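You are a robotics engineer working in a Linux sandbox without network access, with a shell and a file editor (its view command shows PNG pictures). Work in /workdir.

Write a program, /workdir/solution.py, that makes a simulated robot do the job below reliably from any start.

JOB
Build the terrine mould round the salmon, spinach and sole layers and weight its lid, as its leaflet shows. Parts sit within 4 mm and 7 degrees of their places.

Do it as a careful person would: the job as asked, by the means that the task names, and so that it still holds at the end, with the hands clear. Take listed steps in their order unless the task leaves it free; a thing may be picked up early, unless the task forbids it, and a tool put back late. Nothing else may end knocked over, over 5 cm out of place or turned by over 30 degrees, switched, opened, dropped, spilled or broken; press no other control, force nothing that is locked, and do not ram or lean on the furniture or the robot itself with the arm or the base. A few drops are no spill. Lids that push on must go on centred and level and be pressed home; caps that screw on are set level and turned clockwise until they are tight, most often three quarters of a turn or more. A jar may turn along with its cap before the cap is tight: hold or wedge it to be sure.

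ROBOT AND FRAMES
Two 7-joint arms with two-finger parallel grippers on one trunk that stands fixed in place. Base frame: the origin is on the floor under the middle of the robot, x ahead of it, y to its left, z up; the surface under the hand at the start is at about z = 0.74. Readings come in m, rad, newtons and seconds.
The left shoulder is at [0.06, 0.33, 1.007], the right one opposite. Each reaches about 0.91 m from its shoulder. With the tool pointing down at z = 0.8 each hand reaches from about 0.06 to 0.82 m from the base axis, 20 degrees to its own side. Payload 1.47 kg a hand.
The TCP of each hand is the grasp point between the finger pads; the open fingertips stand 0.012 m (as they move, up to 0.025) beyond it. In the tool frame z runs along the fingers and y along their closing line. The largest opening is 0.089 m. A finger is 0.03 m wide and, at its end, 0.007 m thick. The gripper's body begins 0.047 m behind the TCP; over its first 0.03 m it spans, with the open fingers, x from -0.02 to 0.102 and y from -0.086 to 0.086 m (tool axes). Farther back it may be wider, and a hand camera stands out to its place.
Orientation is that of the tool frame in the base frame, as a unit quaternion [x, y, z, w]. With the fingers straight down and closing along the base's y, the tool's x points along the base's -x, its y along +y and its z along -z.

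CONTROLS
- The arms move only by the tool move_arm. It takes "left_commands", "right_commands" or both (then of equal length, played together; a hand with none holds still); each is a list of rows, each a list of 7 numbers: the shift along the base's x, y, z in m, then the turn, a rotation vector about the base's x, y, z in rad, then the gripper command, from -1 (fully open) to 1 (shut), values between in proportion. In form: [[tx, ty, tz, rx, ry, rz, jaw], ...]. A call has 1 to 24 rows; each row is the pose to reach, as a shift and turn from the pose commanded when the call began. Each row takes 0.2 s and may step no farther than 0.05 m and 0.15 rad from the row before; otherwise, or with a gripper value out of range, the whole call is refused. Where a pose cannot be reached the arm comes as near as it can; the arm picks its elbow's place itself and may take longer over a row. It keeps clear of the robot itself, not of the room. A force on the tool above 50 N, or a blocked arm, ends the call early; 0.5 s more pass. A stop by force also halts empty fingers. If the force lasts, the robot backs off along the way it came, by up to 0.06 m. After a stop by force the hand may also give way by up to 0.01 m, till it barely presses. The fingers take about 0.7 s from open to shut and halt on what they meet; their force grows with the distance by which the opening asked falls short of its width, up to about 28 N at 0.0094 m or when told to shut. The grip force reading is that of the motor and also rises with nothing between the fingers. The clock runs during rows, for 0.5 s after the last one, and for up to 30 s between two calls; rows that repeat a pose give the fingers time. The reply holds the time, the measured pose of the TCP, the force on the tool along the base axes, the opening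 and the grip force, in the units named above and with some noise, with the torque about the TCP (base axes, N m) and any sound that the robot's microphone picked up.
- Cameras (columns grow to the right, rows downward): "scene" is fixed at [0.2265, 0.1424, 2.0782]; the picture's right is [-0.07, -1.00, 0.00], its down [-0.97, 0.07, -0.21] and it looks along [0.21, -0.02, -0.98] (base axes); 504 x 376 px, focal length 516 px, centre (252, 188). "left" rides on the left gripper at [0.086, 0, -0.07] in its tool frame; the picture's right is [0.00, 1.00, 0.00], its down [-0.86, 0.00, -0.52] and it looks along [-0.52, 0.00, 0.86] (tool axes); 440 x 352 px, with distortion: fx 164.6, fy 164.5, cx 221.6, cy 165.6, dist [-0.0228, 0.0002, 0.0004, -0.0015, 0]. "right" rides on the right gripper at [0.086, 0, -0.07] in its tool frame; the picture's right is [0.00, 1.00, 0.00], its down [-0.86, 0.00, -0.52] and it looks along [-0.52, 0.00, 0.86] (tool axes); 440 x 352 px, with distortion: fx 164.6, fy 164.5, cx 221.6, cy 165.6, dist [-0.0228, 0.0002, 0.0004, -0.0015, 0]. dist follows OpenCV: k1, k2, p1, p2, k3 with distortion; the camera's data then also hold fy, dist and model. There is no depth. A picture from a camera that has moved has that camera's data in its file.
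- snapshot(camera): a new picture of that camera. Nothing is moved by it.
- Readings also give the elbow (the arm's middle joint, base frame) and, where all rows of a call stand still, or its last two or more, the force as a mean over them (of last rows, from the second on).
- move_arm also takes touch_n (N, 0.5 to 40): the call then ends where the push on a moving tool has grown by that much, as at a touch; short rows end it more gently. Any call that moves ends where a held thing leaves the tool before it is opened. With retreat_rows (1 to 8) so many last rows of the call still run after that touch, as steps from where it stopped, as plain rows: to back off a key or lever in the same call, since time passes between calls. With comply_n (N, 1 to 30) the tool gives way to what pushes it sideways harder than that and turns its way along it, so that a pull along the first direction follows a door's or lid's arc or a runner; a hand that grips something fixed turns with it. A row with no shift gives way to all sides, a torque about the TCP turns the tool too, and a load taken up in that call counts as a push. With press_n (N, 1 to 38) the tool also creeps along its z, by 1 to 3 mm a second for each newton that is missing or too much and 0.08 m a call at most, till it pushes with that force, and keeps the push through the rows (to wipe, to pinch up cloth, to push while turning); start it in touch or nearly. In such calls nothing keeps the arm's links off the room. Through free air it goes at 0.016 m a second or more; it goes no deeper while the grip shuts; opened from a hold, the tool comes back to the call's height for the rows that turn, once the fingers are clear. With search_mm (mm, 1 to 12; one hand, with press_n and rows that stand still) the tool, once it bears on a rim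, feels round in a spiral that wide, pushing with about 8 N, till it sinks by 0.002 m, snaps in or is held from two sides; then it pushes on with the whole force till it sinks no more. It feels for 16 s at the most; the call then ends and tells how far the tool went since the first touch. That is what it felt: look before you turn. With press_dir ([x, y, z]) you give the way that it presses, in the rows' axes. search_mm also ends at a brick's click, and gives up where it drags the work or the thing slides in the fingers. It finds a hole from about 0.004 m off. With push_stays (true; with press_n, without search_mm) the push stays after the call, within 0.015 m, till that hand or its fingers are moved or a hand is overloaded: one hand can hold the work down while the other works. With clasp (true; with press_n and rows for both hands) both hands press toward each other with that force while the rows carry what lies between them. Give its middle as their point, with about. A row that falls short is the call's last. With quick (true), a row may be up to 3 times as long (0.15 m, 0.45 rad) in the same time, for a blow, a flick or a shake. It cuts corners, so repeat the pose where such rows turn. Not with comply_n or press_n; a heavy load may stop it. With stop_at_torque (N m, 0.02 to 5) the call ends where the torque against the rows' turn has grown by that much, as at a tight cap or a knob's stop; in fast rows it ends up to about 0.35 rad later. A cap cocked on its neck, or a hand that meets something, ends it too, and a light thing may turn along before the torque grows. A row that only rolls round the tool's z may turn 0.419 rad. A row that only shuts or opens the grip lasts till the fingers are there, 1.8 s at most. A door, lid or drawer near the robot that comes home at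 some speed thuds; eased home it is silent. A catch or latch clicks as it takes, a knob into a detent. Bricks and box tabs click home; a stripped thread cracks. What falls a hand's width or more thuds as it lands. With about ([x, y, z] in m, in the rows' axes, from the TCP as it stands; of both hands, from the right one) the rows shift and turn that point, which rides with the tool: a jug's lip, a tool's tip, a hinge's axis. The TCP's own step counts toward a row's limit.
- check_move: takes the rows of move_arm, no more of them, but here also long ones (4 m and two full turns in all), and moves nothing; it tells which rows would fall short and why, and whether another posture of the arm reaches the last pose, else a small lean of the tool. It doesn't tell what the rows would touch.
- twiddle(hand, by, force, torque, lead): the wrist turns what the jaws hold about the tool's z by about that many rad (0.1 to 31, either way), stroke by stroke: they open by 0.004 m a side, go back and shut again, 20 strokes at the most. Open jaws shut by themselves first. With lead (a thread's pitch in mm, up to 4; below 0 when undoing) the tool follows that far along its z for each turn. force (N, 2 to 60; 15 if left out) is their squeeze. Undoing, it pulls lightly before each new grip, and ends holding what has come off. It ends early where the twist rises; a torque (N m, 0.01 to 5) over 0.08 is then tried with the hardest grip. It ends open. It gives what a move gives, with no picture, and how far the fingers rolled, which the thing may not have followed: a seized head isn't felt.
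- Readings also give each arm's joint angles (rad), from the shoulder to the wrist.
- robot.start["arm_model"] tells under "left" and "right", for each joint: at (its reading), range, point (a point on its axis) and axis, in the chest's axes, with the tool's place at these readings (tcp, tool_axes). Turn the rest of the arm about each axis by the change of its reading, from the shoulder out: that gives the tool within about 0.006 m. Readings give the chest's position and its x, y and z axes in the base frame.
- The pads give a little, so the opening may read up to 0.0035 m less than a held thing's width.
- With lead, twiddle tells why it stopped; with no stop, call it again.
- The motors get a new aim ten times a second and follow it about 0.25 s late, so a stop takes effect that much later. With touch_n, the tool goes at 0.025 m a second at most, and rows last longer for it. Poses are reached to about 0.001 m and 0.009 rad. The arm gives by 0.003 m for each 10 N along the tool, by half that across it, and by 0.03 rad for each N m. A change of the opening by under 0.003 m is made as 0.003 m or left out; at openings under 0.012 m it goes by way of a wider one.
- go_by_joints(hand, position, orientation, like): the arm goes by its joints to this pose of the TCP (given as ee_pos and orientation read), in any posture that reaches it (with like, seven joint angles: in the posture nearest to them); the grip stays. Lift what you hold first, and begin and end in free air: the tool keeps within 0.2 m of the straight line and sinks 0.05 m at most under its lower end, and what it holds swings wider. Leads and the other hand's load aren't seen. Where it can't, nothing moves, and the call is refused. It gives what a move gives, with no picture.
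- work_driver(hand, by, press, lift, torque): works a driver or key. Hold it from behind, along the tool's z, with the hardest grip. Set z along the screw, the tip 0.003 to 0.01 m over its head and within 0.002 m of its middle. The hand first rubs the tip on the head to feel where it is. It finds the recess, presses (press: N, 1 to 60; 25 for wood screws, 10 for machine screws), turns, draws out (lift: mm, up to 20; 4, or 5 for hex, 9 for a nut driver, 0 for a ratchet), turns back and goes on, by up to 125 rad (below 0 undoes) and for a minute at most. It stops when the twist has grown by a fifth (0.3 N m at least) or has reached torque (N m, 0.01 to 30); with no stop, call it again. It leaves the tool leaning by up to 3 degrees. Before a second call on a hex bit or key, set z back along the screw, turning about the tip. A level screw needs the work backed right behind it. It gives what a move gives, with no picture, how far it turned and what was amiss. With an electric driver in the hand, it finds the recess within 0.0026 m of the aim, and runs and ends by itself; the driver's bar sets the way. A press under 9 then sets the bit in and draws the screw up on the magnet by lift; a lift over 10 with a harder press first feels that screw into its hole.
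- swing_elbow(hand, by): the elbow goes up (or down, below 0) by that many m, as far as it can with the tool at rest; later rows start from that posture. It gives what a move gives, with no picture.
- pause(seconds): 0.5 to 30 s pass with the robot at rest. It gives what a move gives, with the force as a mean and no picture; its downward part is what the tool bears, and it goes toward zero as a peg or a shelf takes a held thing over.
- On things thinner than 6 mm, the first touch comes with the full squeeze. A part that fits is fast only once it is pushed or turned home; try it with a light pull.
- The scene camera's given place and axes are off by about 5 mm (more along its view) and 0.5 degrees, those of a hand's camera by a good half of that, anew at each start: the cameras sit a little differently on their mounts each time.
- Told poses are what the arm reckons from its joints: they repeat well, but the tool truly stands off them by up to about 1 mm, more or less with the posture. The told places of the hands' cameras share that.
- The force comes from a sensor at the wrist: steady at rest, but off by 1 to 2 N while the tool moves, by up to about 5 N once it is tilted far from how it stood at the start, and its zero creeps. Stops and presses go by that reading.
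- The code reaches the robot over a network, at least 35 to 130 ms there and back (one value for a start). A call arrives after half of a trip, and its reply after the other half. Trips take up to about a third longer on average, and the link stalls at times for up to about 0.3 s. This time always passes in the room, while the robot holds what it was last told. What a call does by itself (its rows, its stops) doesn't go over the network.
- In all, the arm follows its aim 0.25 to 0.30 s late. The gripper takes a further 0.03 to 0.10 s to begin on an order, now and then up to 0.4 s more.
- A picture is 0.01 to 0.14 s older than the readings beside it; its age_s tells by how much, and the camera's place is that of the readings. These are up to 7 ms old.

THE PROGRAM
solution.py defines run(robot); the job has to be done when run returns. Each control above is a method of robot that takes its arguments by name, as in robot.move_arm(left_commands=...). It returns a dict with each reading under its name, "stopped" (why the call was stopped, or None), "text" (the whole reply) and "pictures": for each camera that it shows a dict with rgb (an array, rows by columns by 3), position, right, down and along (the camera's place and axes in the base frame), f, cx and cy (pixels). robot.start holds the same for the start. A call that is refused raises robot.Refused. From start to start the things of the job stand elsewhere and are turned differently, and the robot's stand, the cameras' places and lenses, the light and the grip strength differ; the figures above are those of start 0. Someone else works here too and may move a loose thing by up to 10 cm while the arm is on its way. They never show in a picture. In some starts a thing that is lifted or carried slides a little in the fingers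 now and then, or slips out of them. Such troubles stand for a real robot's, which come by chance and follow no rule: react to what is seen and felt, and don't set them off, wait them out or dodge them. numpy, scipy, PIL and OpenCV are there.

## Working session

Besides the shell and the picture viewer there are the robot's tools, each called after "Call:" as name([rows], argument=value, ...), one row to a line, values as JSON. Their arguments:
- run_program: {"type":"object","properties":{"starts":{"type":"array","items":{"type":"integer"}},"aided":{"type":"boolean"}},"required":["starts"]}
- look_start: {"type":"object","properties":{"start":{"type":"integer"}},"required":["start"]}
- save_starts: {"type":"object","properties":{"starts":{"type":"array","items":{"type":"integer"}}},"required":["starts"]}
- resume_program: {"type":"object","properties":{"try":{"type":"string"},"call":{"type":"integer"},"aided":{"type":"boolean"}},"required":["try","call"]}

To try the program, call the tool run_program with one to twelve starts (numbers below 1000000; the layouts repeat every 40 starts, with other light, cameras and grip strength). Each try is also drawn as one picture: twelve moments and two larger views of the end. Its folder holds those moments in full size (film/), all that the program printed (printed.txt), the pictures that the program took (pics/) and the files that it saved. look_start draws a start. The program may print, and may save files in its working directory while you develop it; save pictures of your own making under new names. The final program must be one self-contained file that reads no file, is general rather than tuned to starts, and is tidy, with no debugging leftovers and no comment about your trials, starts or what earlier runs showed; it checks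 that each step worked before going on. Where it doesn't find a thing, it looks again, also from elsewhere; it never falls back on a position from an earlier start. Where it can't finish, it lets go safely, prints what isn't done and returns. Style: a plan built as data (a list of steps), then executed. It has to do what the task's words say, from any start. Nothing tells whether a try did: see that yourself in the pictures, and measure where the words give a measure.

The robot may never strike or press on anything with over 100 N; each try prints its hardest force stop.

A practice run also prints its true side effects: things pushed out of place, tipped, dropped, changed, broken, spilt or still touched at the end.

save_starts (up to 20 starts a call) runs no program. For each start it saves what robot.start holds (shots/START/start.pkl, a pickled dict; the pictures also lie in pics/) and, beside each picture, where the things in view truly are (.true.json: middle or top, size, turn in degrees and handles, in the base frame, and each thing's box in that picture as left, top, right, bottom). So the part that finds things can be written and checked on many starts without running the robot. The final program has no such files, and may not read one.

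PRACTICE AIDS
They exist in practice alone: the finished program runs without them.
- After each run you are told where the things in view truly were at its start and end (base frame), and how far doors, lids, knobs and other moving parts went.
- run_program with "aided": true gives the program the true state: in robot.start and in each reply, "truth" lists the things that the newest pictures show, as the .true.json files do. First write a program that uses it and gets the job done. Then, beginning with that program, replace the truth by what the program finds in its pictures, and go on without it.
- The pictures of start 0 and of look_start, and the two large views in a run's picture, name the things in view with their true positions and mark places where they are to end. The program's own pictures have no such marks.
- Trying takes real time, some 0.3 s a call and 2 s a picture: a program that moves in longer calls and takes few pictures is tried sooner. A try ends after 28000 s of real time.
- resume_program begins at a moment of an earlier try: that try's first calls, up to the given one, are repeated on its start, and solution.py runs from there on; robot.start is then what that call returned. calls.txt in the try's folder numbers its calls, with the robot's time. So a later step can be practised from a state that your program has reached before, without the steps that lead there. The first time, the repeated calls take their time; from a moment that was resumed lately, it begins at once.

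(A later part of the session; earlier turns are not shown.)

```bash
cd /workdir && sed -n 930,1390p solution.py
```

```text
                arm.travel(arm.over(x, y * arm.side, 985, roll, lean))
                views.append(arm.look())
        return views

    def look_around(self, arm, spot, height):
        self.use(arm)
        arm.set_opening(WIDEST)
        views = []
        for roll in (0.6, 2.4, 4.2):
            pose = arm.over(*spot[:2], height, roll) @ level(-20, 45)
            pose = level(*unit(arm.wrist(pose)[:2]) * min(arm.slack(pose) - 35, 0)) @ pose
            (arm.move if views else arm.travel)(pose)
            views.append(arm.look())
        return views

    def locate(self, thing, views, area, ways):
        """The best match for the thing in the area, starting from these ways of lying."""
        kind, screen, best = thing.kind, self.screen(thing), Match(0.0, thing.pose, 0.0)
        evidence = Evidence(views, self.known(thing), screen)

        def matches(score, guess):
            starts = [(guess, 5 if kind is LONG_WALL else 3, 0.0)] if abs(guess[2, :3]).max() > 0.999 else []
            if thing.disturbed:
                starts.append((fit(kind.shape, guess, views, screen, (4, 4, 4, 0.13, 0.13, 0.06))[0], 2, 0.025))
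            for pose, shift, doubt in starts:
                pose, _ = fit(kind.shape, pose, views, screen, resting_spread(replace(thing, pose=pose), shift))
                shape = kind.shape.at(pose)
                share, worth = evidence.share(shape), score ** 0.25 * plausibility(shape.places, screen)
                if thing.handled and share * worth > best.merit:   # edges that were there at the start belong to something else
                    share -= max(self.at_first.share(shape) - 0.15, 0)
                yield Match(share * worth - doubt, pose, score)

        for pictures in (views, evidence.rests) if thing.disturbed else (views,):
            guesses = [guess for rest in ways for guess in itertools.islice(search(kind, rest, pictures, area, screen), 3)]
            for count, guess in enumerate(sorted(guesses, key=lambda guess: -guess[0])[:30]):
                if count < (10 if thing.disturbed else 4) or best.merit < SURE:
                    best = max([best, *matches(*guess)])
            if best.merit > SURE:
                break
        chance = np.random.default_rng(0)
        for _ in range(30 if thing.disturbed and best.merit < SURE else 0):   # rocks the match about points on its edges
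            pivot = level(*chance.choice(apply(best.pose, kind.shape.places)))
            best = max([best, *matches(best.score, pivot @ frame(turn=chance.normal(0, 0.2, 3)) @ inverse(pivot) @ best.pose)])
        return best

    def calibrate(self, arm, survey):
        """Corrects where the camera sits on the hand, from pictures of the base."""
        views = self.look_around(arm, self.base.pose[:3, 3], 885) + [view for view in survey if view.arm is arm]
        matches = []
        for shift in ((0, 0), (4, 0), (-4, 0), (0, 4), (0, -4)):
            arm.mount = CAMERA_MOUNT
            pose, share = fit(BASE.shape, self.base.pose @ level(*shift), views, Shape(), (5, 5, 0.3, 0.002, 0.002, 0.04),
                              mount_spread=(2.5, 2.5, 4, 0.005, 0.005, 0.005))
            matches.append((pose, share, arm.mount))
        self.base.pose, share, arm.mount = max(matches, key=lambda match: match[1])
        return share > 0.55

    def take_stock(self):
        self.base = Thing(BASE, level(z=TABLE), level())
        self.things = [self.base]
        for _ in range(3):
            views = self.survey()
            _, self.base.pose = next(search(BASE, level(z=TABLE), views, COUNTER, Shape()))
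            if all(self.calibrate(arm, views) for arm in self.arms[::-1]):
                break
        else:
            raise Trouble("the base was not found")
        for kind in (TRAY, SALMON, SPINACH, SOLE, RACK, CLAMP, CLAMP, WEIGHT, WEIGHT, LID):
            thing = Thing(kind, level(z=TABLE))
            area = square(self.every(TRAY)[0].pose[:2, 3], 110) if kind in LAYERS else COUNTER
            thing.pose = self.locate(thing, views, area, rests(kind, [kind.foot])).pose
            self.things.append(thing)
            if kind is RACK:
                self.find_walls(thing, views)
        self.at_first = Evidence(views, self.known(), self.screen().grown(5))

    def find_walls(self, rack, views):
        """The rack looks much the same from each side; the walls that stand in it tell how it is turned."""
        loaded = RACK.shape + union(wall.shape.at(slot) for wall, slot in RACK_SLOTS)
        rack.pose, _ = best_fit(loaded, [rack.pose @ level(yaw=k * SQUARE) for k in range(4)], views, self.screen(rack),
                                resting_spread(rack, 3))
        self.things += [Thing(wall, rack.pose @ slot) for wall, slot in RACK_SLOTS]

    def find_near(self, thing, pose):
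        kind, spot = thing.kind, apply(pose, thing.kind.shape.middle)
        stack = max(other.shape.places[:, 2].max() for other in self.built() if other.kind in (BASE, *LAYERS))
        heights = {TABLE, TABLE + 9, TABLE + 18, kind.foot, stack, self.mould().places[:, 2].max()}
        heights |= {TABLE + step.places[0][2, 3] for step in PLAN if step.kind is kind}
        askew = [rest for tilt in ((0.3, 0, 0), (0, 0.3, 0)) for rest in rests(kind, [TABLE, TABLE + 9, stack], tilt)]
        views = self.look_around(self.nearest(spot), spot, HIGH)
        return self.locate(thing, views, square(spot, 130), rests(kind, heights) + askew)

    def find_again(self, thing, widely):
        """Looks round the place where the thing was last known and, if that leaves doubt, over the whole counter."""
        thing.disturbed = True
        match = self.find_near(thing, thing.pose)
        if widely or match.merit < LIKELY:
            far = self.find_near(thing, self.locate(thing, self.survey(), COUNTER, rests(thing.kind, [TABLE])).pose)
            match = far if far.merit > max(match.merit + 0.1, LIKELY) else match
        if match.merit < POSSIBLE:
            raise Trouble(f"the {thing.kind.name} was not found")
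        thing.evidence = 0.33 if np.linalg.norm((match.pose - thing.pose)[:3, 3]) < 4 else 0.45
        thing.pose = raised(match.pose, max(TABLE - apply(match.pose, thing.kind.shape.places)[:, 2].min(), 0))
        self.settle(thing)

    def settle(self, thing):
        """A thing that seems nearly level, with nothing under it to hold it askew, rests flat on what is under its middle."""
        shape, others = thing.kind.shape, self.known(thing)
        axes = np.vstack([thing.pose[:3, :3].T, -thing.pose[:3, :3].T])[[2, 5] if thing.kind is CLAMP else slice(None)]
        lean = np.cross(axes[axes[:, 2].argmax()], (0, 0, 1))
        flat = frame(turn=unit(lean) * math.asin(np.linalg.norm(lean))) @ frame(turn=turn_of(thing.pose)) @ frame(-shape.middle)
        x, y, _ = apply(thing.pose, shape.middle)
        for foot in (TABLE, thing.kind.foot):
            pose = level(x, y, foot - apply(flat, shape.places)[:, 2].min()) @ flat
            stray = abs(apply(pose, shape.places) - thing.shape.places).max()
            borne = foot == TABLE or others.distance(np.array([[x, y, foot - 2]])) < 0
            if stray < 10 and borne and others.distance(apply(raised(pose, 1.5), shape.places)).min() > 0.5:
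                thing.pose, thing.disturbed = pose, False
                return

    def find_mould(self, views):
        """Makes sure where the base stands, with all that is built on it."""
        spot = self.base.pose[:3, 3]
        with contextlib.suppress(Trouble):
            return self.sight_mould(views, 3)
        kind = Kind("mould", self.mould().at(inverse(self.base.pose)), ANY_COLOUR)
        for _, pose in itertools.islice(search(kind, level(z=TABLE), views, square(spot, 140), Shape()), 4):
            with contextlib.suppress(Trouble):
                return self.sight_mould(views, 3, pose @ level(yaw=half_turns(inverse(pose) @ self.base.pose)))
        raise Trouble("the mould was not found")

    def look_over(self, missing=None, widely=False):
        """Looks afresh at the mould, for a missing thing, and at the top layer, which a falling part may have shifted."""
        spot = self.base.pose[:3, 3]
        views = self.look_around(self.nearest(spot), spot, HIGH)
        self.find_mould(views)
        if missing:
            self.find_again(missing, widely)
        for layer in self.open_layer():
            layer.disturbed = False
            match = self.locate(layer, views, square(self.base.pose[:2, 3], 60), [level(z=TABLE + layer.place[2, 3])])
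            layer.pose = match.pose if match.merit > POSSIBLE else layer.pose

    def sight(self, thing, views, spread):
        """Corrects a loose thing's pose from near pictures, of which the last has to show it."""
        kind, screen = thing.kind, self.screen(thing)
        pose, share = fit(kind.shape, thing.pose, views, screen, spread)
        if not views[1:]:   # the sides of a long thing match even where its ends do not
            along = best_fit(kind.shape, [thing.pose @ level(shift) for shift in (-22, -11, 11, 22)], views, screen, spread)
            pose = along[0] if along[1] > max(share + 0.15, 0.85) else pose
        _, share = fit(kind.shape, pose, views[-1:], screen, resting_spread(thing, 0.3))
        if share < thing.evidence - (0.07 if views[1:] else 0):
            raise Trouble(f"the {kind.name} is not where it was")
        thing.pose = pose

    def sight_mould(self, views, shift, guess=None):
        """Corrects the pose of the base with all that is built on it."""
        before = self.base.pose
        guess = level(*before[:2, 3], TABLE, heading(before)) if guess is None else guess
        pose, share = fit(self.mould().at(inverse(before)), guess, views, self.screen(*self.built()),
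                          (shift, shift, 0.6, 0.002, 0.002, shift / 150))
        if share < 0.4:
            raise Trouble("the mould is not where it was")
        for thing in self.built():
            thing.pose = pose @ inverse(before) @ thing.pose

    def sight_load(self, thing, grip, view):
        """Where the thing is, which may have slid down in the fingers. Returns by how much."""
        shape, pose = thing.kind.held or thing.kind.shape, view.tool @ inverse(grip.tool)
        drops = np.arange(-3, grip.hold.depth, 0.5)
        scores = slide_scores(shape, pose, view, self.screen(thing), drops)
        slide = drops[np.argmax(scores + 0.06 * (abs(drops) < 1))]
        slide = slide if slide > 1.2 else 0.0
        thing.pose = raised(pose, -slide)
        return slide

    # ------------------------------------------------------------ handling things

    def choose(self, step):
        """The next part of the step, its place and its grips, such that the other part can follow."""
        loose = [thing for thing in self.every(step.kind) if thing.place is None]
        free = [place for place in step.places if not any(thing.place is place for thing in self.things)]
        lift = max(step.entries, default=0) + 14

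        def move(thing, place):
            seat = self.base.pose @ place
            way = union(step.kind.shape.at(raised(seat, height)) for height in range(2, 100, 15))
            blocked = any(way.distance(other.shape.places).min() < 3 for other in loose if other is not thing)
            return thing, place, [] if blocked else choose_grips(self.arms, thing, self.besides(thing), seat, lift)

        astray = [(thing, place) for thing, place in itertools.product(loose, free)
                  if all(abs(misfit(thing, self.base.pose @ place)) < (15, 15, 30, 0.4))]
        plans = [astray[:1]] if astray else [zip(loose, places) for places in itertools.permutations(free)]
        plans = [[move(thing, place) for thing, place in plan] for plan in plans]
        plan = min(plans, key=lambda moves: sum(effort(chosen) for _, _, chosen in moves))
        thing, place, chosen = min(plan, key=lambda move: effort(move[2]))
        return thing, place, chosen

    def clear_height(self, load, start, goal, ignored=()):
        """How high the TCP has to be for the load, given in the tool frame, to pass over what lies between two poses."""
        way = np.linspace(start[:2, 3], goal[:2, 3], 20)
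        places = self.known(*ignored).places
        passed = np.linalg.norm(places[:, None, :2] - way, axis=2).min(1) < 125
        hang = max((pose[2, 3] - apply(pose, load.places)[:, 2]).max() for pose in (start, goal))
        return places[passed, 2].max(initial=TABLE) + hang + 24

    def pick(self, thing, grip):
        """Looks at the thing from above, and takes it."""
        arm = grip.arm
        self.use(arm)
        arm.set_opening(grip.hold.width + grip.hold.room)
        tool = grip.taking(thing.pose)
        aside = (thing.shape.middle - (tool @ CAMERA_MOUNT)[:3, 3])[:2]
        overhead = level(*unit(aside) * np.clip(np.linalg.norm(aside) - 30, 0, 60)) @ tool
        overhead = arm.across(thing.pose, tool[2, 3]) if thing.kind in LAYERS else overhead
        height = max(self.clear_height(hand(arm.asked), tool, overhead) - tool[2, 3], 60)
        arm.travel(arm.within_reach(raised(overhead, height)))
        view = arm.look()
        self.sight(thing, [view], resting_spread(thing, 4))
        ready = grip.taking(thing.pose, grip.hold.depth + 6)
        arm.move(raised(ready, tool[2, 3] + height - ready[2, 3]))
        self.take(thing, grip, view)

    def take(self, thing, grip, view):
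        """Looks at the thing again from close by, and shuts the fingers on it."""
        arm, hold = grip.arm, grip.hold

        def approach(out, stride, touch):
            if arm.move(grip.taking(thing.pose, out), stride, touch):
                thing.barred += (arm.pose[:3, 1],)
                raise Trouble(f"the hand met something beside the {thing.kind.name}")

        approach(hold.depth + 6, 10, 4)
        self.sight(thing, [view, arm.look()], resting_spread(thing, 0.6))
        approach(3, 3, 3)
        if not hold.feel:
            approach(0, 1.5, 3)
        elif arm.move(grip.taking(thing.pose, -6), 0.6, touch=1.5):
            arm.lift(fingertip(hold.width) - fingertip(arm.opening), 1.5)
        arm.set_opening(hold.squeeze)
        thing.disturbed, grip.origin, grip.opening = True, arm.aimed, arm.opening
        self.check_hold(thing, grip)
        thing.handled = True
        slip = inverse(arm.look().tool @ inverse(grip.tool) @ hold.face) @ thing.pose @ hold.face
        along_pads = frame(slip[:3, 3] * (1, 0, 1), turn_of(slip) * (0, 1, 0))
        grip.tool = hold.face @ inverse(along_pads) @ inverse(hold.face) @ grip.tool

    def hand_over(self, thing, giver, taker, place):
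        """The taker gets the thing out of the giver's fingers, and brings it upright."""
        spot, upright = thing.shape.middle, self.base.pose @ place @ taker.flip
        giver.arm.lift(20, 7)
        self.check_hold(thing, giver)
        helper = Thing(Kind("hand", hand(giver.hold.width), ANY_COLOUR), meeting(giver, taker) @ giver.tool)
        self.things.append(helper)
        try:
            giver.arm.travel(helper.pose)
            self.check_hold(thing, giver)
            helper.pose, thing.pose = giver.arm.pose, giver.part()
            taker.arm.set_opening(taker.hold.width + taker.hold.room)
            taker.arm.travel(taker.taking(thing.pose, 70))
            view = taker.arm.look()
            self.sight(thing, [view], (2.5, 2.5, 2.5, 0.07, 0.07, 0.07))
            self.take(thing, taker, view)
        except Trouble:
            self.let_go(taker)
            taker.arm.park()
            giver.arm.travel(raised(giver.origin, 150))
            raise
        finally:
            self.things.remove(helper)
        self.let_go(giver)
        giver.arm.park()
        taker.origin = level(*spot[:2], TABLE, heading(upright)) @ taker.tool
        taker.arm.travel(raised(upright @ taker.tool, 150))
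        taker.opening = taker.arm.opening

    def check_hold(self, thing, grip):
        if abs(grip.arm.opening - grip.hold.width + 0.8) > 2.5 or grip.arm.squeeze < 1.5:
            raise Trouble(f"the {thing.kind.name} is not in the fingers")
        if grip.arm.opening < 0.92 * grip.opening:
            raise Trouble(f"the {thing.kind.name} has slid to the fingertips")

    def carry(self, thing, grip, goal):
        """Takes the thing over what is on its way, and down to the goal."""
        arm = grip.arm
        load = hand(arm.opening) + thing.kind.shape.at(inverse(grip.tool))
        height = max(self.clear_height(load, arm.pose, goal, [thing]), goal[2, 3], arm.pose[2, 3] + 25)
        arm.lift(20, 7)
        self.check_hold(thing, grip)
        arm.rise(height)
        arm.move(raised(goal, height - goal[2, 3]), 30)
        if height > goal[2, 3] + 2:
            arm.move(goal, 15)
        self.check_hold(thing, grip)

    def aim(self, thing, grip, step, place, shift):
        """From one picture of both: the seat on the mould, and how far the held thing has slid."""
        view = grip.arm.look()
        slide = self.sight_load(thing, grip, view)
        self.sight_mould([view], shift)
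        mouth, strays = np.array([0, 0, max(step.entries, default=0.0)]), []
        for guide in self.every(step.guides):
            guide.pose, _ = fit(guide.kind.shape, guide.pose, [view], self.screen(guide), (0.5, 0.5, 0.2, 0.002, 0.002, 0.003))
            flip = level(yaw=half_turns(inverse(self.base.pose @ guide.place) @ guide.pose))
            strays.append(apply(guide.pose @ flip @ inverse(guide.place) @ place, mouth) - apply(self.base.pose @ place, mouth))
        stray = np.mean(strays, axis=0)[:2] if strays else (0, 0)
        base = level(*self.base.pose[:3, 3], heading(self.base.pose))
        return level(*stray) @ base @ place, slide

    def insert(self, thing, grip, step, place):
        """Brings the held thing down through each narrow opening till it stands on its seat."""
        arm, entries = grip.arm, step.entries or (0,)

        def lower(height, stride, offset, touch=2.5):
            touched = arm.move(seat @ raised(offset, height + slide) @ grip.flip @ grip.tool, stride, touch)
            self.check_hold(thing, grip)
            return touched

        def reached():
            return (inverse(seat) @ grip.part())[2, 3] - slide

        self.carry(thing, grip, raised(self.base.pose @ place @ grip.flip @ grip.tool, entries[0] + 24))
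        seat, slide = self.aim(thing, grip, step, place, 3)
        for entry, following in zip(entries, entries[1:] + (None,)):
            for nudge in NUDGES:
                offset = level(*nudge) @ (step.sidle[0] if following else level())
                lower(entry + 6, 4, offset)
                seat, slide = self.aim(thing, grip, step, place, 1)
                touched = lower(entry + 3, 1.5, offset)
                touched = touched or entry and lower(entry - 3.5, 0.7, offset)
                touched = touched or following and lower(following + 6, 3, offset)
                if not touched or not entry or reached() < 2:
                    break
                arm.lift(5, 2.5)
            else:
                raise Trouble(f"the {thing.kind.name} does not go in")
            if following and step.sidle[1:]:
                seat, slide = self.aim(thing, grip, step, place, 1)
                for offset in step.sidle[1:]:
                    lower(following + 6, 0.7, offset, touch=6)
        floor = max(grip.hold.short - slide, -3) if grip.hold.short else -3
        touched = touched or reached() > max(floor, 0) + 4 and lower(max(floor, 0) + 3, 3, offset, touch=4)
        touched = touched or lower(floor, 0.7, offset, touch=1.5)
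        if reached() + slide > grip.hold.depth + 3:
            raise Trouble(f"the {thing.kind.name} sticks")
        thing.pose = raised(grip.part(), -slide)

    def let_go(self, grip):
        arm, grip.origin = grip.arm, None
        arm.set_opening(max(grip.hold.width + 12, arm.asked))
        out = (grip.part() @ grip.hold.face)[:3, 2]
        arm.move(level(*out * 25) @ arm.aimed, 8)
        arm.move(level(*out * 35) @ arm.aimed, 20)

    def back_off(self, thing, grip):
        """Puts the thing back if it is still held, and takes the hand away."""
        if grip.origin is not None:
            grip.opening = 0.0
            with contextlib.suppress(Trouble):
                self.check_hold(thing, grip)
                if np.linalg.norm((grip.arm.pose - grip.origin)[:2, 3]) > 3:
                    self.carry(thing, grip, raised(grip.origin, 40))
                grip.arm.move(grip.origin, 1.5, touch=2.5)
            thing.pose = grip.part()
        self.let_go(grip)

    def measure(self, thing, place, views):
        """Sets the pose of a thing that was let go over its place. Returns the share of its edges that are seen."""
        kind, screen = thing.kind, self.screen(thing)
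        pose, drops = level(*thing.pose[:2, 3], TABLE + place[2, 3], heading(thing.pose)), np.arange(-26, 1.0)
        scores = sum(slide_scores(kind.shape, pose, view, screen, drops) for view in views)
        spread = (1.5, 1.5, 0.6, 0.03 if kind is LONG_WALL else 0.006, 0.006, 1e-4 if kind is WEIGHT else 0.02)
        starts = [raised(pose, -drop) for drop in {0, drops[scores.argmax()]}]
        thing.pose, share = best_fit(kind.shape, starts, views, screen, spread)
        return share

    def inspect(self, thing, arm, step, place):
        """Looks along and across the mould to see that the thing sits in its place, and its fellow still does."""
        views = [arm.look()]
        height = max(self.clear_height(hand(arm.opening), arm.pose, arm.across(self.base.pose, HIGH)), TABLE + 130)
        arm.rise(height)
        arm.move(arm.across(self.base.pose, height))
        views.append(arm.look())
        self.sight_mould(views, 1)
        fellows = [(other, other.place) for other in self.every(LONG_WALL) if step.kind is LONG_WALL and other.place is not None]
        for other, place in [(thing, place)] + fellows:
            if self.measure(other, place, views) < other.evidence:
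                raise Trouble(f"the {other.kind.name} is not seen in its place")
            other.place = place if all(abs(misfit(other, self.base.pose @ place)) < step.tolerance) else None

    def square_up(self, layer):
        """Pushes the layers back into line with the sides of the fingers, wherever the top one stands out."""
        layers = [thing for thing in self.built() if thing.kind in LAYERS]
        for turn, half, opening in ((SQUARE, 24, 60), (-SQUARE, 24, 60), (0, 68, 14), (math.pi, 68, 14)):
            side = self.base.pose @ level(yaw=turn)
            excess = apply(inverse(side), layer.shape.places)[:, 0].max() - half
            if excess < 3.2:
                continue
            out, pushes = level(*side[:2, 0] * (excess + 6)), []
            for arm, flip in itertools.product(self.arms, (0, math.pi)):
                goal = side @ level(half + 15.3, 0, 23 + fingertip(opening), flip) @ DOWN
                cost = reach_cost(arm, out @ goal, 70) + crowding_cost(hand(opening), out @ goal, self.things)
                pushes.append((cost + crowding_cost(hand(opening), goal, self.besides(*layers)), arm, goal))
            cost, arm, goal = min(pushes, key=lambda push: push[0])
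            if cost < math.inf:
                self.use(arm)
                arm.set_opening(opening)
                arm.travel(raised(out @ goal, 70))
                if not arm.move(out @ goal, 10, touch=3):
                    arm.move(goal, 1, touch=4)
                    arm.move(level(*side[:2, 0] * 5) @ arm.aimed, 3)
                self.look_over()

    def do(self, step):
        """Takes each part of the step to its place. After trouble it looks afresh and tries again."""
        missing, doubts = None, 0
        for _ in range(10):
            grip = None
            try:
                if missing:
                    self.look_over(missing, widely=doubts % 3 == 0)
                    missing = None
                for layer in self.open_layer():
                    self.square_up(layer)
                thing, place, chosen = self.choose(step)
                if not chosen:
                    missing = thing
                    raise Trouble(f"no grip takes the {step.kind.name} to its place")
                grip, *takers = chosen
                self.pick(thing, grip)
                for taker in takers:
                    self.hand_over(thing, grip, taker, place)
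                    grip = taker
                self.insert(thing, grip, step, place)
                self.let_go(grip)
                self.inspect(thing, grip.arm, step, place)
            except Trouble as trouble:
                print("Once more:", trouble)
                doubts += 1
                if grip:
                    missing = thing if thing.place is None else None
                    with contextlib.suppress(Trouble):
                        self.back_off(thing, grip)
            if all(other.place is not None for other in self.every(step.kind)):
                return
        raise Trouble(f"the {step.kind.name} does not get to its place")


def run(robot):
    job, left = Job(robot), list(PLAN)
    try:
        job.take_stock()
        while left:
            job.do(left[0])
            del left[0]
        print("The mould is built.")
    except Trouble as reason:
        print(f"Stopped, as {reason}. Not done:", ", ".join(step.kind.name for step in left))
    for arm in job.arms:
        with contextlib.suppress(Trouble):
            arm.park()
```

```bash
cd /workdir && cat lf.py; echo ----; ls shots | sort -n | tr '\n' ' '; echo; ls v | tr '\n' ' ' | head -c 3000; echo; ls shots/3 shots/3/pics; cat shots/3/pics/*scene*.true.json | head -c 2500
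```

```text
import cv2, numpy as np
ims=[]
for n in [0,3,7,11,15,19,23,27,31,35,38,39]:
    im=cv2.imread(f'shots/{n}/pics/000_scene.png')
    ims.append(cv2.resize(im[0:170,100:420],None,fx=1.6,fy=1.6,interpolation=cv2.INTER_CUBIC))
cv2.imwrite('v/a.png',np.vstack([np.hstack(ims[i:i+3]) for i in range(0,12,3)]))
----
0 1 2 3 4 5 6 7 8 9 10 11 12 13 14 15 16 17 18 19 20 21 22 23 24 25 26 27 28 29 30 31 32 33 34 35 36 37 38 39 
a.png b.png c.png e0.png e1.png e2.png e3.png e4.png layers.png m0.png m1.png m2.png o0.png o1.png o10.png o11.png o12.png o13.png o14.png o15.png o16.png o17.png o18.png o19.png o2.png o20.png o21.png o22.png o23.png o24.png o3.png o4.png o5.png o6.png o7.png o8.png o9.png prof.png prof0.png s0_left.png s0_right.png s0_scene.png slips.png w300.png 
shots/3:
pics
start.pkl

shots/3/pics:
000_left.json
000_left.png
000_left.true.json
000_right.json
000_right.png
000_right.true.json
000_scene.json
000_scene.png
000_scene.true.json
{"time_s": 0.0, "things": [{"name": "mould base", "centre": [0.538, 0.089, 0.749], "size": [0.21, 0.1, 0.018], "yaw": -90.0, "tilt": 0, "foot_top_z": [0.74, 0.758], "box": [182, 155, 269, 235]}, {"name": "long wall", "centre": [0.52, 0.315, 0.785], "size": [0.182, 0.012, 0.074], "yaw": -90.0, "tilt": 0, "foot_top_z": [0.748, 0.822], "box": [120, 227, 189, 284]}, {"name": "end wall", "centre": [0.472, 0.36, 0.785], "size": [0.052, 0.004, 0.074], "yaw": -90.0, "tilt": 0, "foot_top_z": [0.748, 0.822], "box": [140, 275, 166, 294]}, {"name": "wall clamp", "centre": [0.737, 0.327, 0.757], "size": [0.012, 0.078, 0.034], "yaw": 13.0, "tilt": 0, "foot_top_z": [0.74, 0.774], "box": [87, 181, 114, 210]}, {"name": "long wall", "centre": [0.568, 0.315, 0.785], "size": [0.182, 0.012, 0.074], "yaw": -90.0, "tilt": 0, "foot_top_z": [0.748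, 0.822], "box": [122, 212, 177, 265]}, {"name": "end wall", "centre": [0.472, 0.27, 0.785], "size": [0.052, 0.004, 0.074], "yaw": -90.0, "tilt": 0, "foot_top_z": [0.748, 0.822], "box": [172, 248, 195, 269]}, {"name": "wall clamp", "centre": [0.469, 0.452, 0.757], "size": [0.012, 0.078, 0.034], "yaw": -132.0, "tilt": 0, "foot_top_z": [0.74, 0.774], "box": [120, 296, 130, 332]}, {"name": "salmon layer", "centre": [0.481, -0.156, 0.752], "size": [0.136, 0.048, 0.017], "yaw": -94.0, "tilt": 0, "foot_top_z": [0.744, 0.761], "box": [285, 129, 336, 171]}, {"name": "spinach layer", "centre": [0.559, -0.161, 0.752], "size": [0.136, 0.048, 0.017], "yaw": -94.0, "tilt": 0, "foot_top_z": [0.744, 0.761], "box": [266, 108, 311, 149]}, {"name": "sole layer", "centre": [0.403, -0.151, 0.752], "size": [0.136, 0.048, 0.017], "yaw": -94.0, "tilt": 0, "foot_top_z": [0.744, 0.761], "box": [305, 149, 356, 194]}, {"name": "press lid", "centre": [0.397, 0.14, 0.759], "size": [0.133, 0.05, 0.038], "yaw": -25.0, "tilt": 0, "foot_top_z": [0.74, 0.778], "box": [230, 220, 265, 278]}, {"name": "press weight", "centre": [0.65, 0.004, 0.755], "size": [0.038, 0.038, 0.03], "yaw": 4.0, "tilt": 0, "foot_top_z": [0.74, 0.77], "box": [215, 133, 230, 151]}, {"name": "press weight", "centre": [0.676, -0.105, 0.755], "size": [0.038, 0.038, 0.03], "yaw": 41.0, "tilt": 0, "foot_top_z": [0.74, 0.77], "box": [240, 102, 254, 119]}, {"name": "fillet tray", "centre": [0.481, -0.156, 0.744], "size": [0.18, 0.25, 0.009], "yaw": -94.0, "tilt": 0, "foot_top_z": [0.74, 0.749], "box": [256, 99, 366, 205]}, {"name": "draining rack", "centre": [0.496, 0.315, 0.75], "size": [0.2, 0.19, 0.02],
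```

```bash
cd /workdir && cat x_hook.py; echo ------; cat x_hookB.py; echo -----; cat build.py; ls runs | tail -8
```

```text
_insert, _inspect, _choose = Job.insert, Job.inspect, Job.choose
_rng, _n = [], [0]
def insert2(self, thing, grip, step, place):
    if not _rng: _rng.append(np.random.default_rng(int(round((self.base.pose[0, 3] + 3 * abs(self.base.pose[1, 3])) / 25))))
    if thing.kind in LAYERS:
        r = _rng[0]; off = (r.uniform(-2.2, 2.2), r.uniform(-1, 1), 0, r.uniform(-0.01, 0.01))
        print('%.1f' % off[0], end=' '); place = place @ level(*off)
    _insert(self, thing, grip, step, place)
class Done(Exception): pass
def inspect2(self, thing, arm, step, place):
    if thing.kind in LAYERS:
        thing.place, thing.pose = place, self.base.pose @ place; return
    _n[0] += 1
    _inspect(self, thing, arm, step, place)
    print('|', *['%.1f' % apply(inverse(self.base.pose @ min(step.places, key=lambda p: np.linalg.norm((self.base.pose @ p - w.pose)[:3, 3]))) @ w.pose, np.array([0, 0, 74]))[1] for w in self.every(LONG_WALL) if w.handled], end=' ')
    if _n[0] >= 5: step_places.append(1)
step_places = []
def choose2(self, step):
    if step_places: raise Done()
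    return _choose(self, step)
Job.insert, Job.inspect, Job.choose = insert2, inspect2, choose2
del PLAN[4:]
_do = Job.do
def do2(self, step):
    with contextlib.suppress(Done): _do(self, step)
Job.do = do2
Arm.park_ = Arm.park
------
_insert, _inspect, _choose = Job.insert, Job.inspect, Job.choose
_rng, _n = [], [0]
def insert2(self, thing, grip, step, place):
    if not _rng: _rng.append(np.random.default_rng(int(round((self.base.pose[0, 3] + 3 * abs(self.base.pose[1, 3])) / 25))))
    if thing.kind in LAYERS:
        r = _rng[0]; off = (r.uniform(-2.2, 2.2), r.uniform(-1, 1), 0, r.uniform(-0.01, 0.01))
        print('%.1f' % off[0], end=' '); place = place @ level(*off)
    _insert(self, thing, grip, step, place)
class Done(Exception): pass
def inspect2(self, thing, arm, step, place):
    if thing.kind in LAYERS:
        thing.place, thing.pose = place, self.base.pose @ place; return
    _n[0] += 1
    _inspect(self, thing, arm, step, place)
    print('|', *['%.1f' % apply(inverse(self.base.pose @ min(step.places, key=lambda p: np.linalg.norm((self.base.pose @ p - w.pose)[:3, 3]))) @ w.pose, np.array([0, 0, 74]))[1] for w in self.every(LONG_WALL) if w.handled], end=' ')
    if _n[0] >= 5: step_places.append(1)
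step_places = []
def choose2(self, step):
    if step_places: raise Done()
    return _choose(self, step)
Job.insert, Job.inspect, Job.choose = insert2, inspect2, choose2
del PLAN[4:]
_do = Job.do
def do2(self, step):
    with contextlib.suppress(Done): _do(self, step)
Job.do = do2
Arm.park_ = Arm.park
PLAN[3] = replace(PLAN[3], sidle=(level(4, 3), level(4, 1.0, yaw=-0.055), level(0.2, 1.0, yaw=-0.055)))
-----
import glob,sys
final=sys.argv[1:]==['final']
s=''.join(open(f).read() for f in sorted(glob.glob('/workdir/src/[a-y]_*.py')))
if final: s=''.join(l for l in s.splitlines(True) if not l.rstrip().endswith('# DEV'))
else:
    for f in sys.argv[1:]: s+='\n'+open(f).read()
    s+=open('/workdir/src/z_dev.py').read()
compile(s,'solution.py','exec')
open('/workdir/solution.py','w').write(s); print(len(s.splitlines()),'lines')
051_start310
051_start311
051_start312
051_start313
051_start314
051_start315
051_start316
051_start317
```

```bash
cd /workdir && python3 - <<'E'
import cv2, numpy as np
ims=[]
for n in range(40):
    im=cv2.imread(f'shots/{n}/pics/000_scene.png')
    im=cv2.resize(im,None,fx=0.5,fy=0.5,interpolation=cv2.INTER_AREA)
    cv2.putText(im,str(n),(4,16),0,0.6,(0,0,255),2)
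    ims.append(im)
cv2.imwrite('v/a.png',np.vstack([np.hstack(ims[i:i+8]) for i in range(0,40,8)]))
E
tail -c 900 shots/3/pics/000_scene.true.json; echo; ls runs/050_start300/pics | head -20
```

```text
w": -25.0, "tilt": 0, "foot_top_z": [0.74, 0.778], "box": [230, 220, 265, 278]}, {"name": "press weight", "centre": [0.65, 0.004, 0.755], "size": [0.038, 0.038, 0.03], "yaw": 4.0, "tilt": 0, "foot_top_z": [0.74, 0.77], "box": [215, 133, 230, 151]}, {"name": "press weight", "centre": [0.676, -0.105, 0.755], "size": [0.038, 0.038, 0.03], "yaw": 41.0, "tilt": 0, "foot_top_z": [0.74, 0.77], "box": [240, 102, 254, 119]}, {"name": "fillet tray", "centre": [0.481, -0.156, 0.744], "size": [0.18, 0.25, 0.009], "yaw": -94.0, "tilt": 0, "foot_top_z": [0.74, 0.749], "box": [256, 99, 366, 205]}, {"name": "draining rack", "centre": [0.496, 0.315, 0.75], "size": [0.2, 0.19, 0.02], "yaw": -90.0, "tilt": 0, "foot_top_z": [0.74, 0.76], "box": [115, 211, 223, 326]}, {"name": "drip plate", "centre": [0.566, 0.595, 0.757], "size": [0.153, 0.106, 0.034], "yaw": -90.0, "tilt": 0, "foot_top_z": [0.74, 0.774]}]}
000_left.json
000_left.png
000_right.json
000_right.png
000_scene.json
000_scene.png
003_left.json
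003_left.png
006_left.json
006_left.png
008_left.json
008_left.png
012_right.json
012_right.png
014_right.json
014_right.png
017_right.json
017_right.png
022_right.json
022_right.png
```

View /workdir/v/a.png

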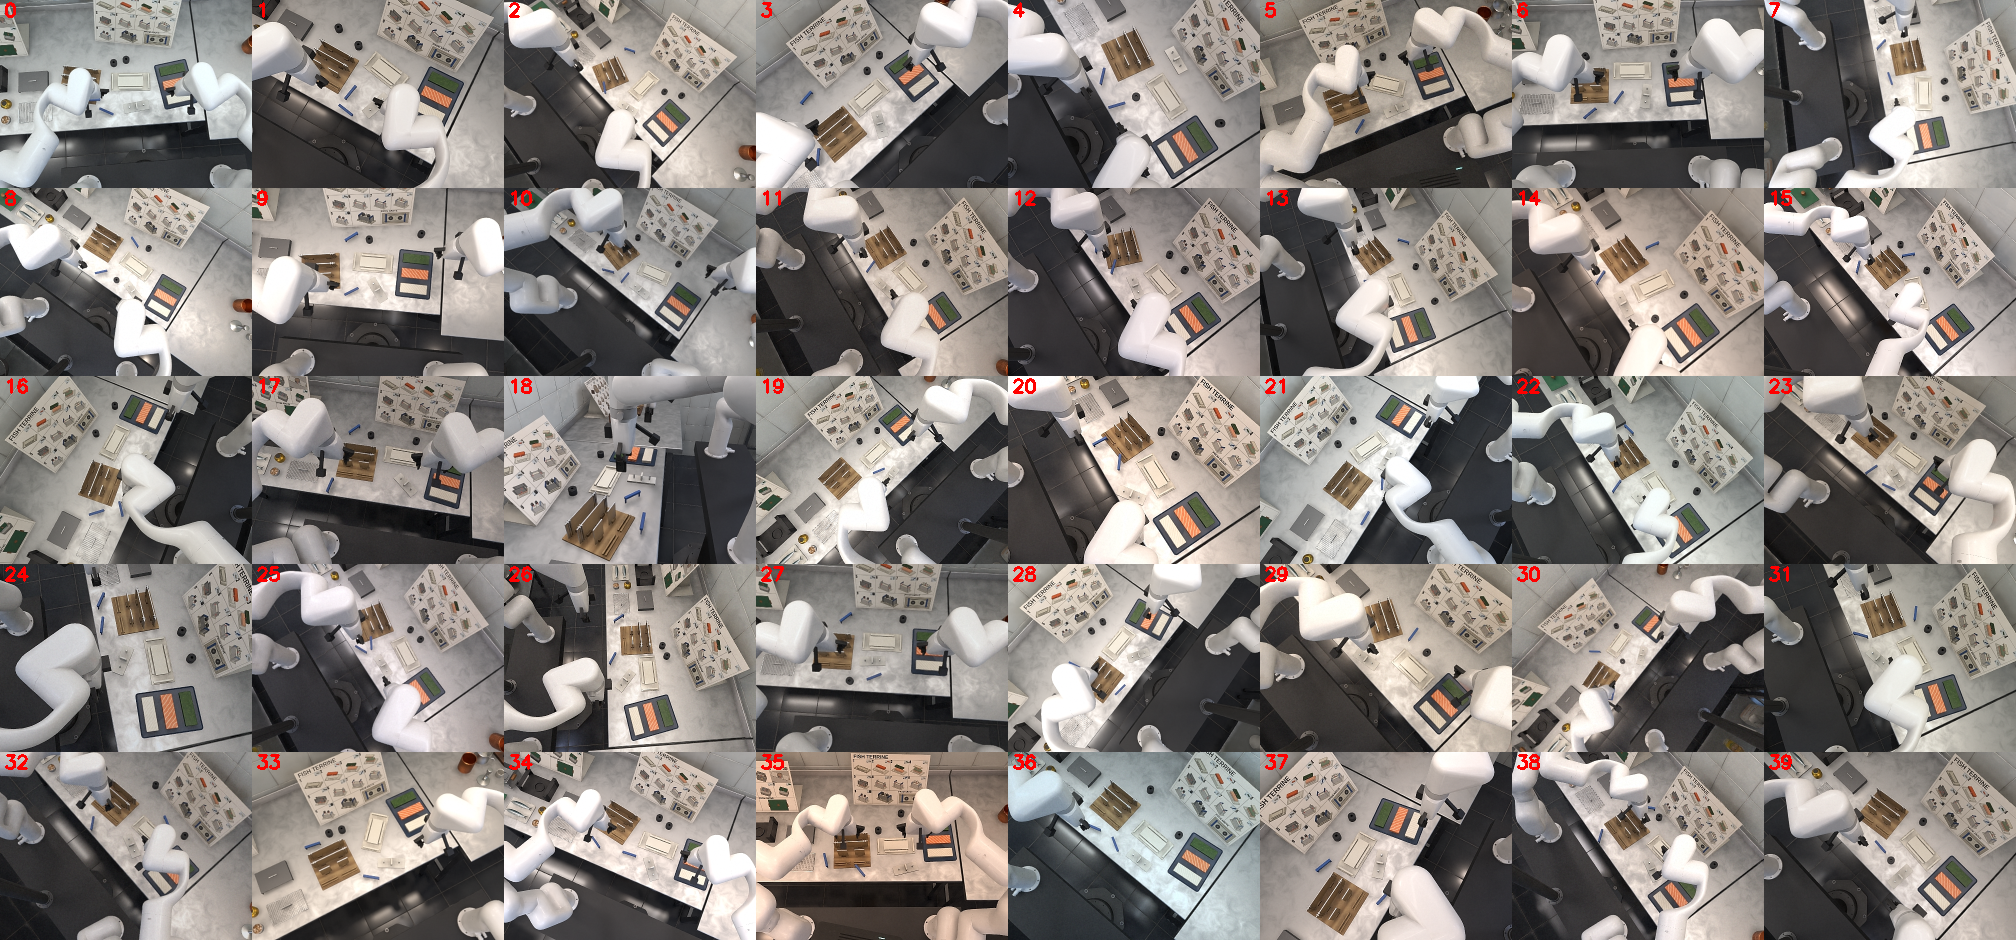

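```bash
cd /workdir && python3 build.py x_hook.py
```

```text
1473 lines
```

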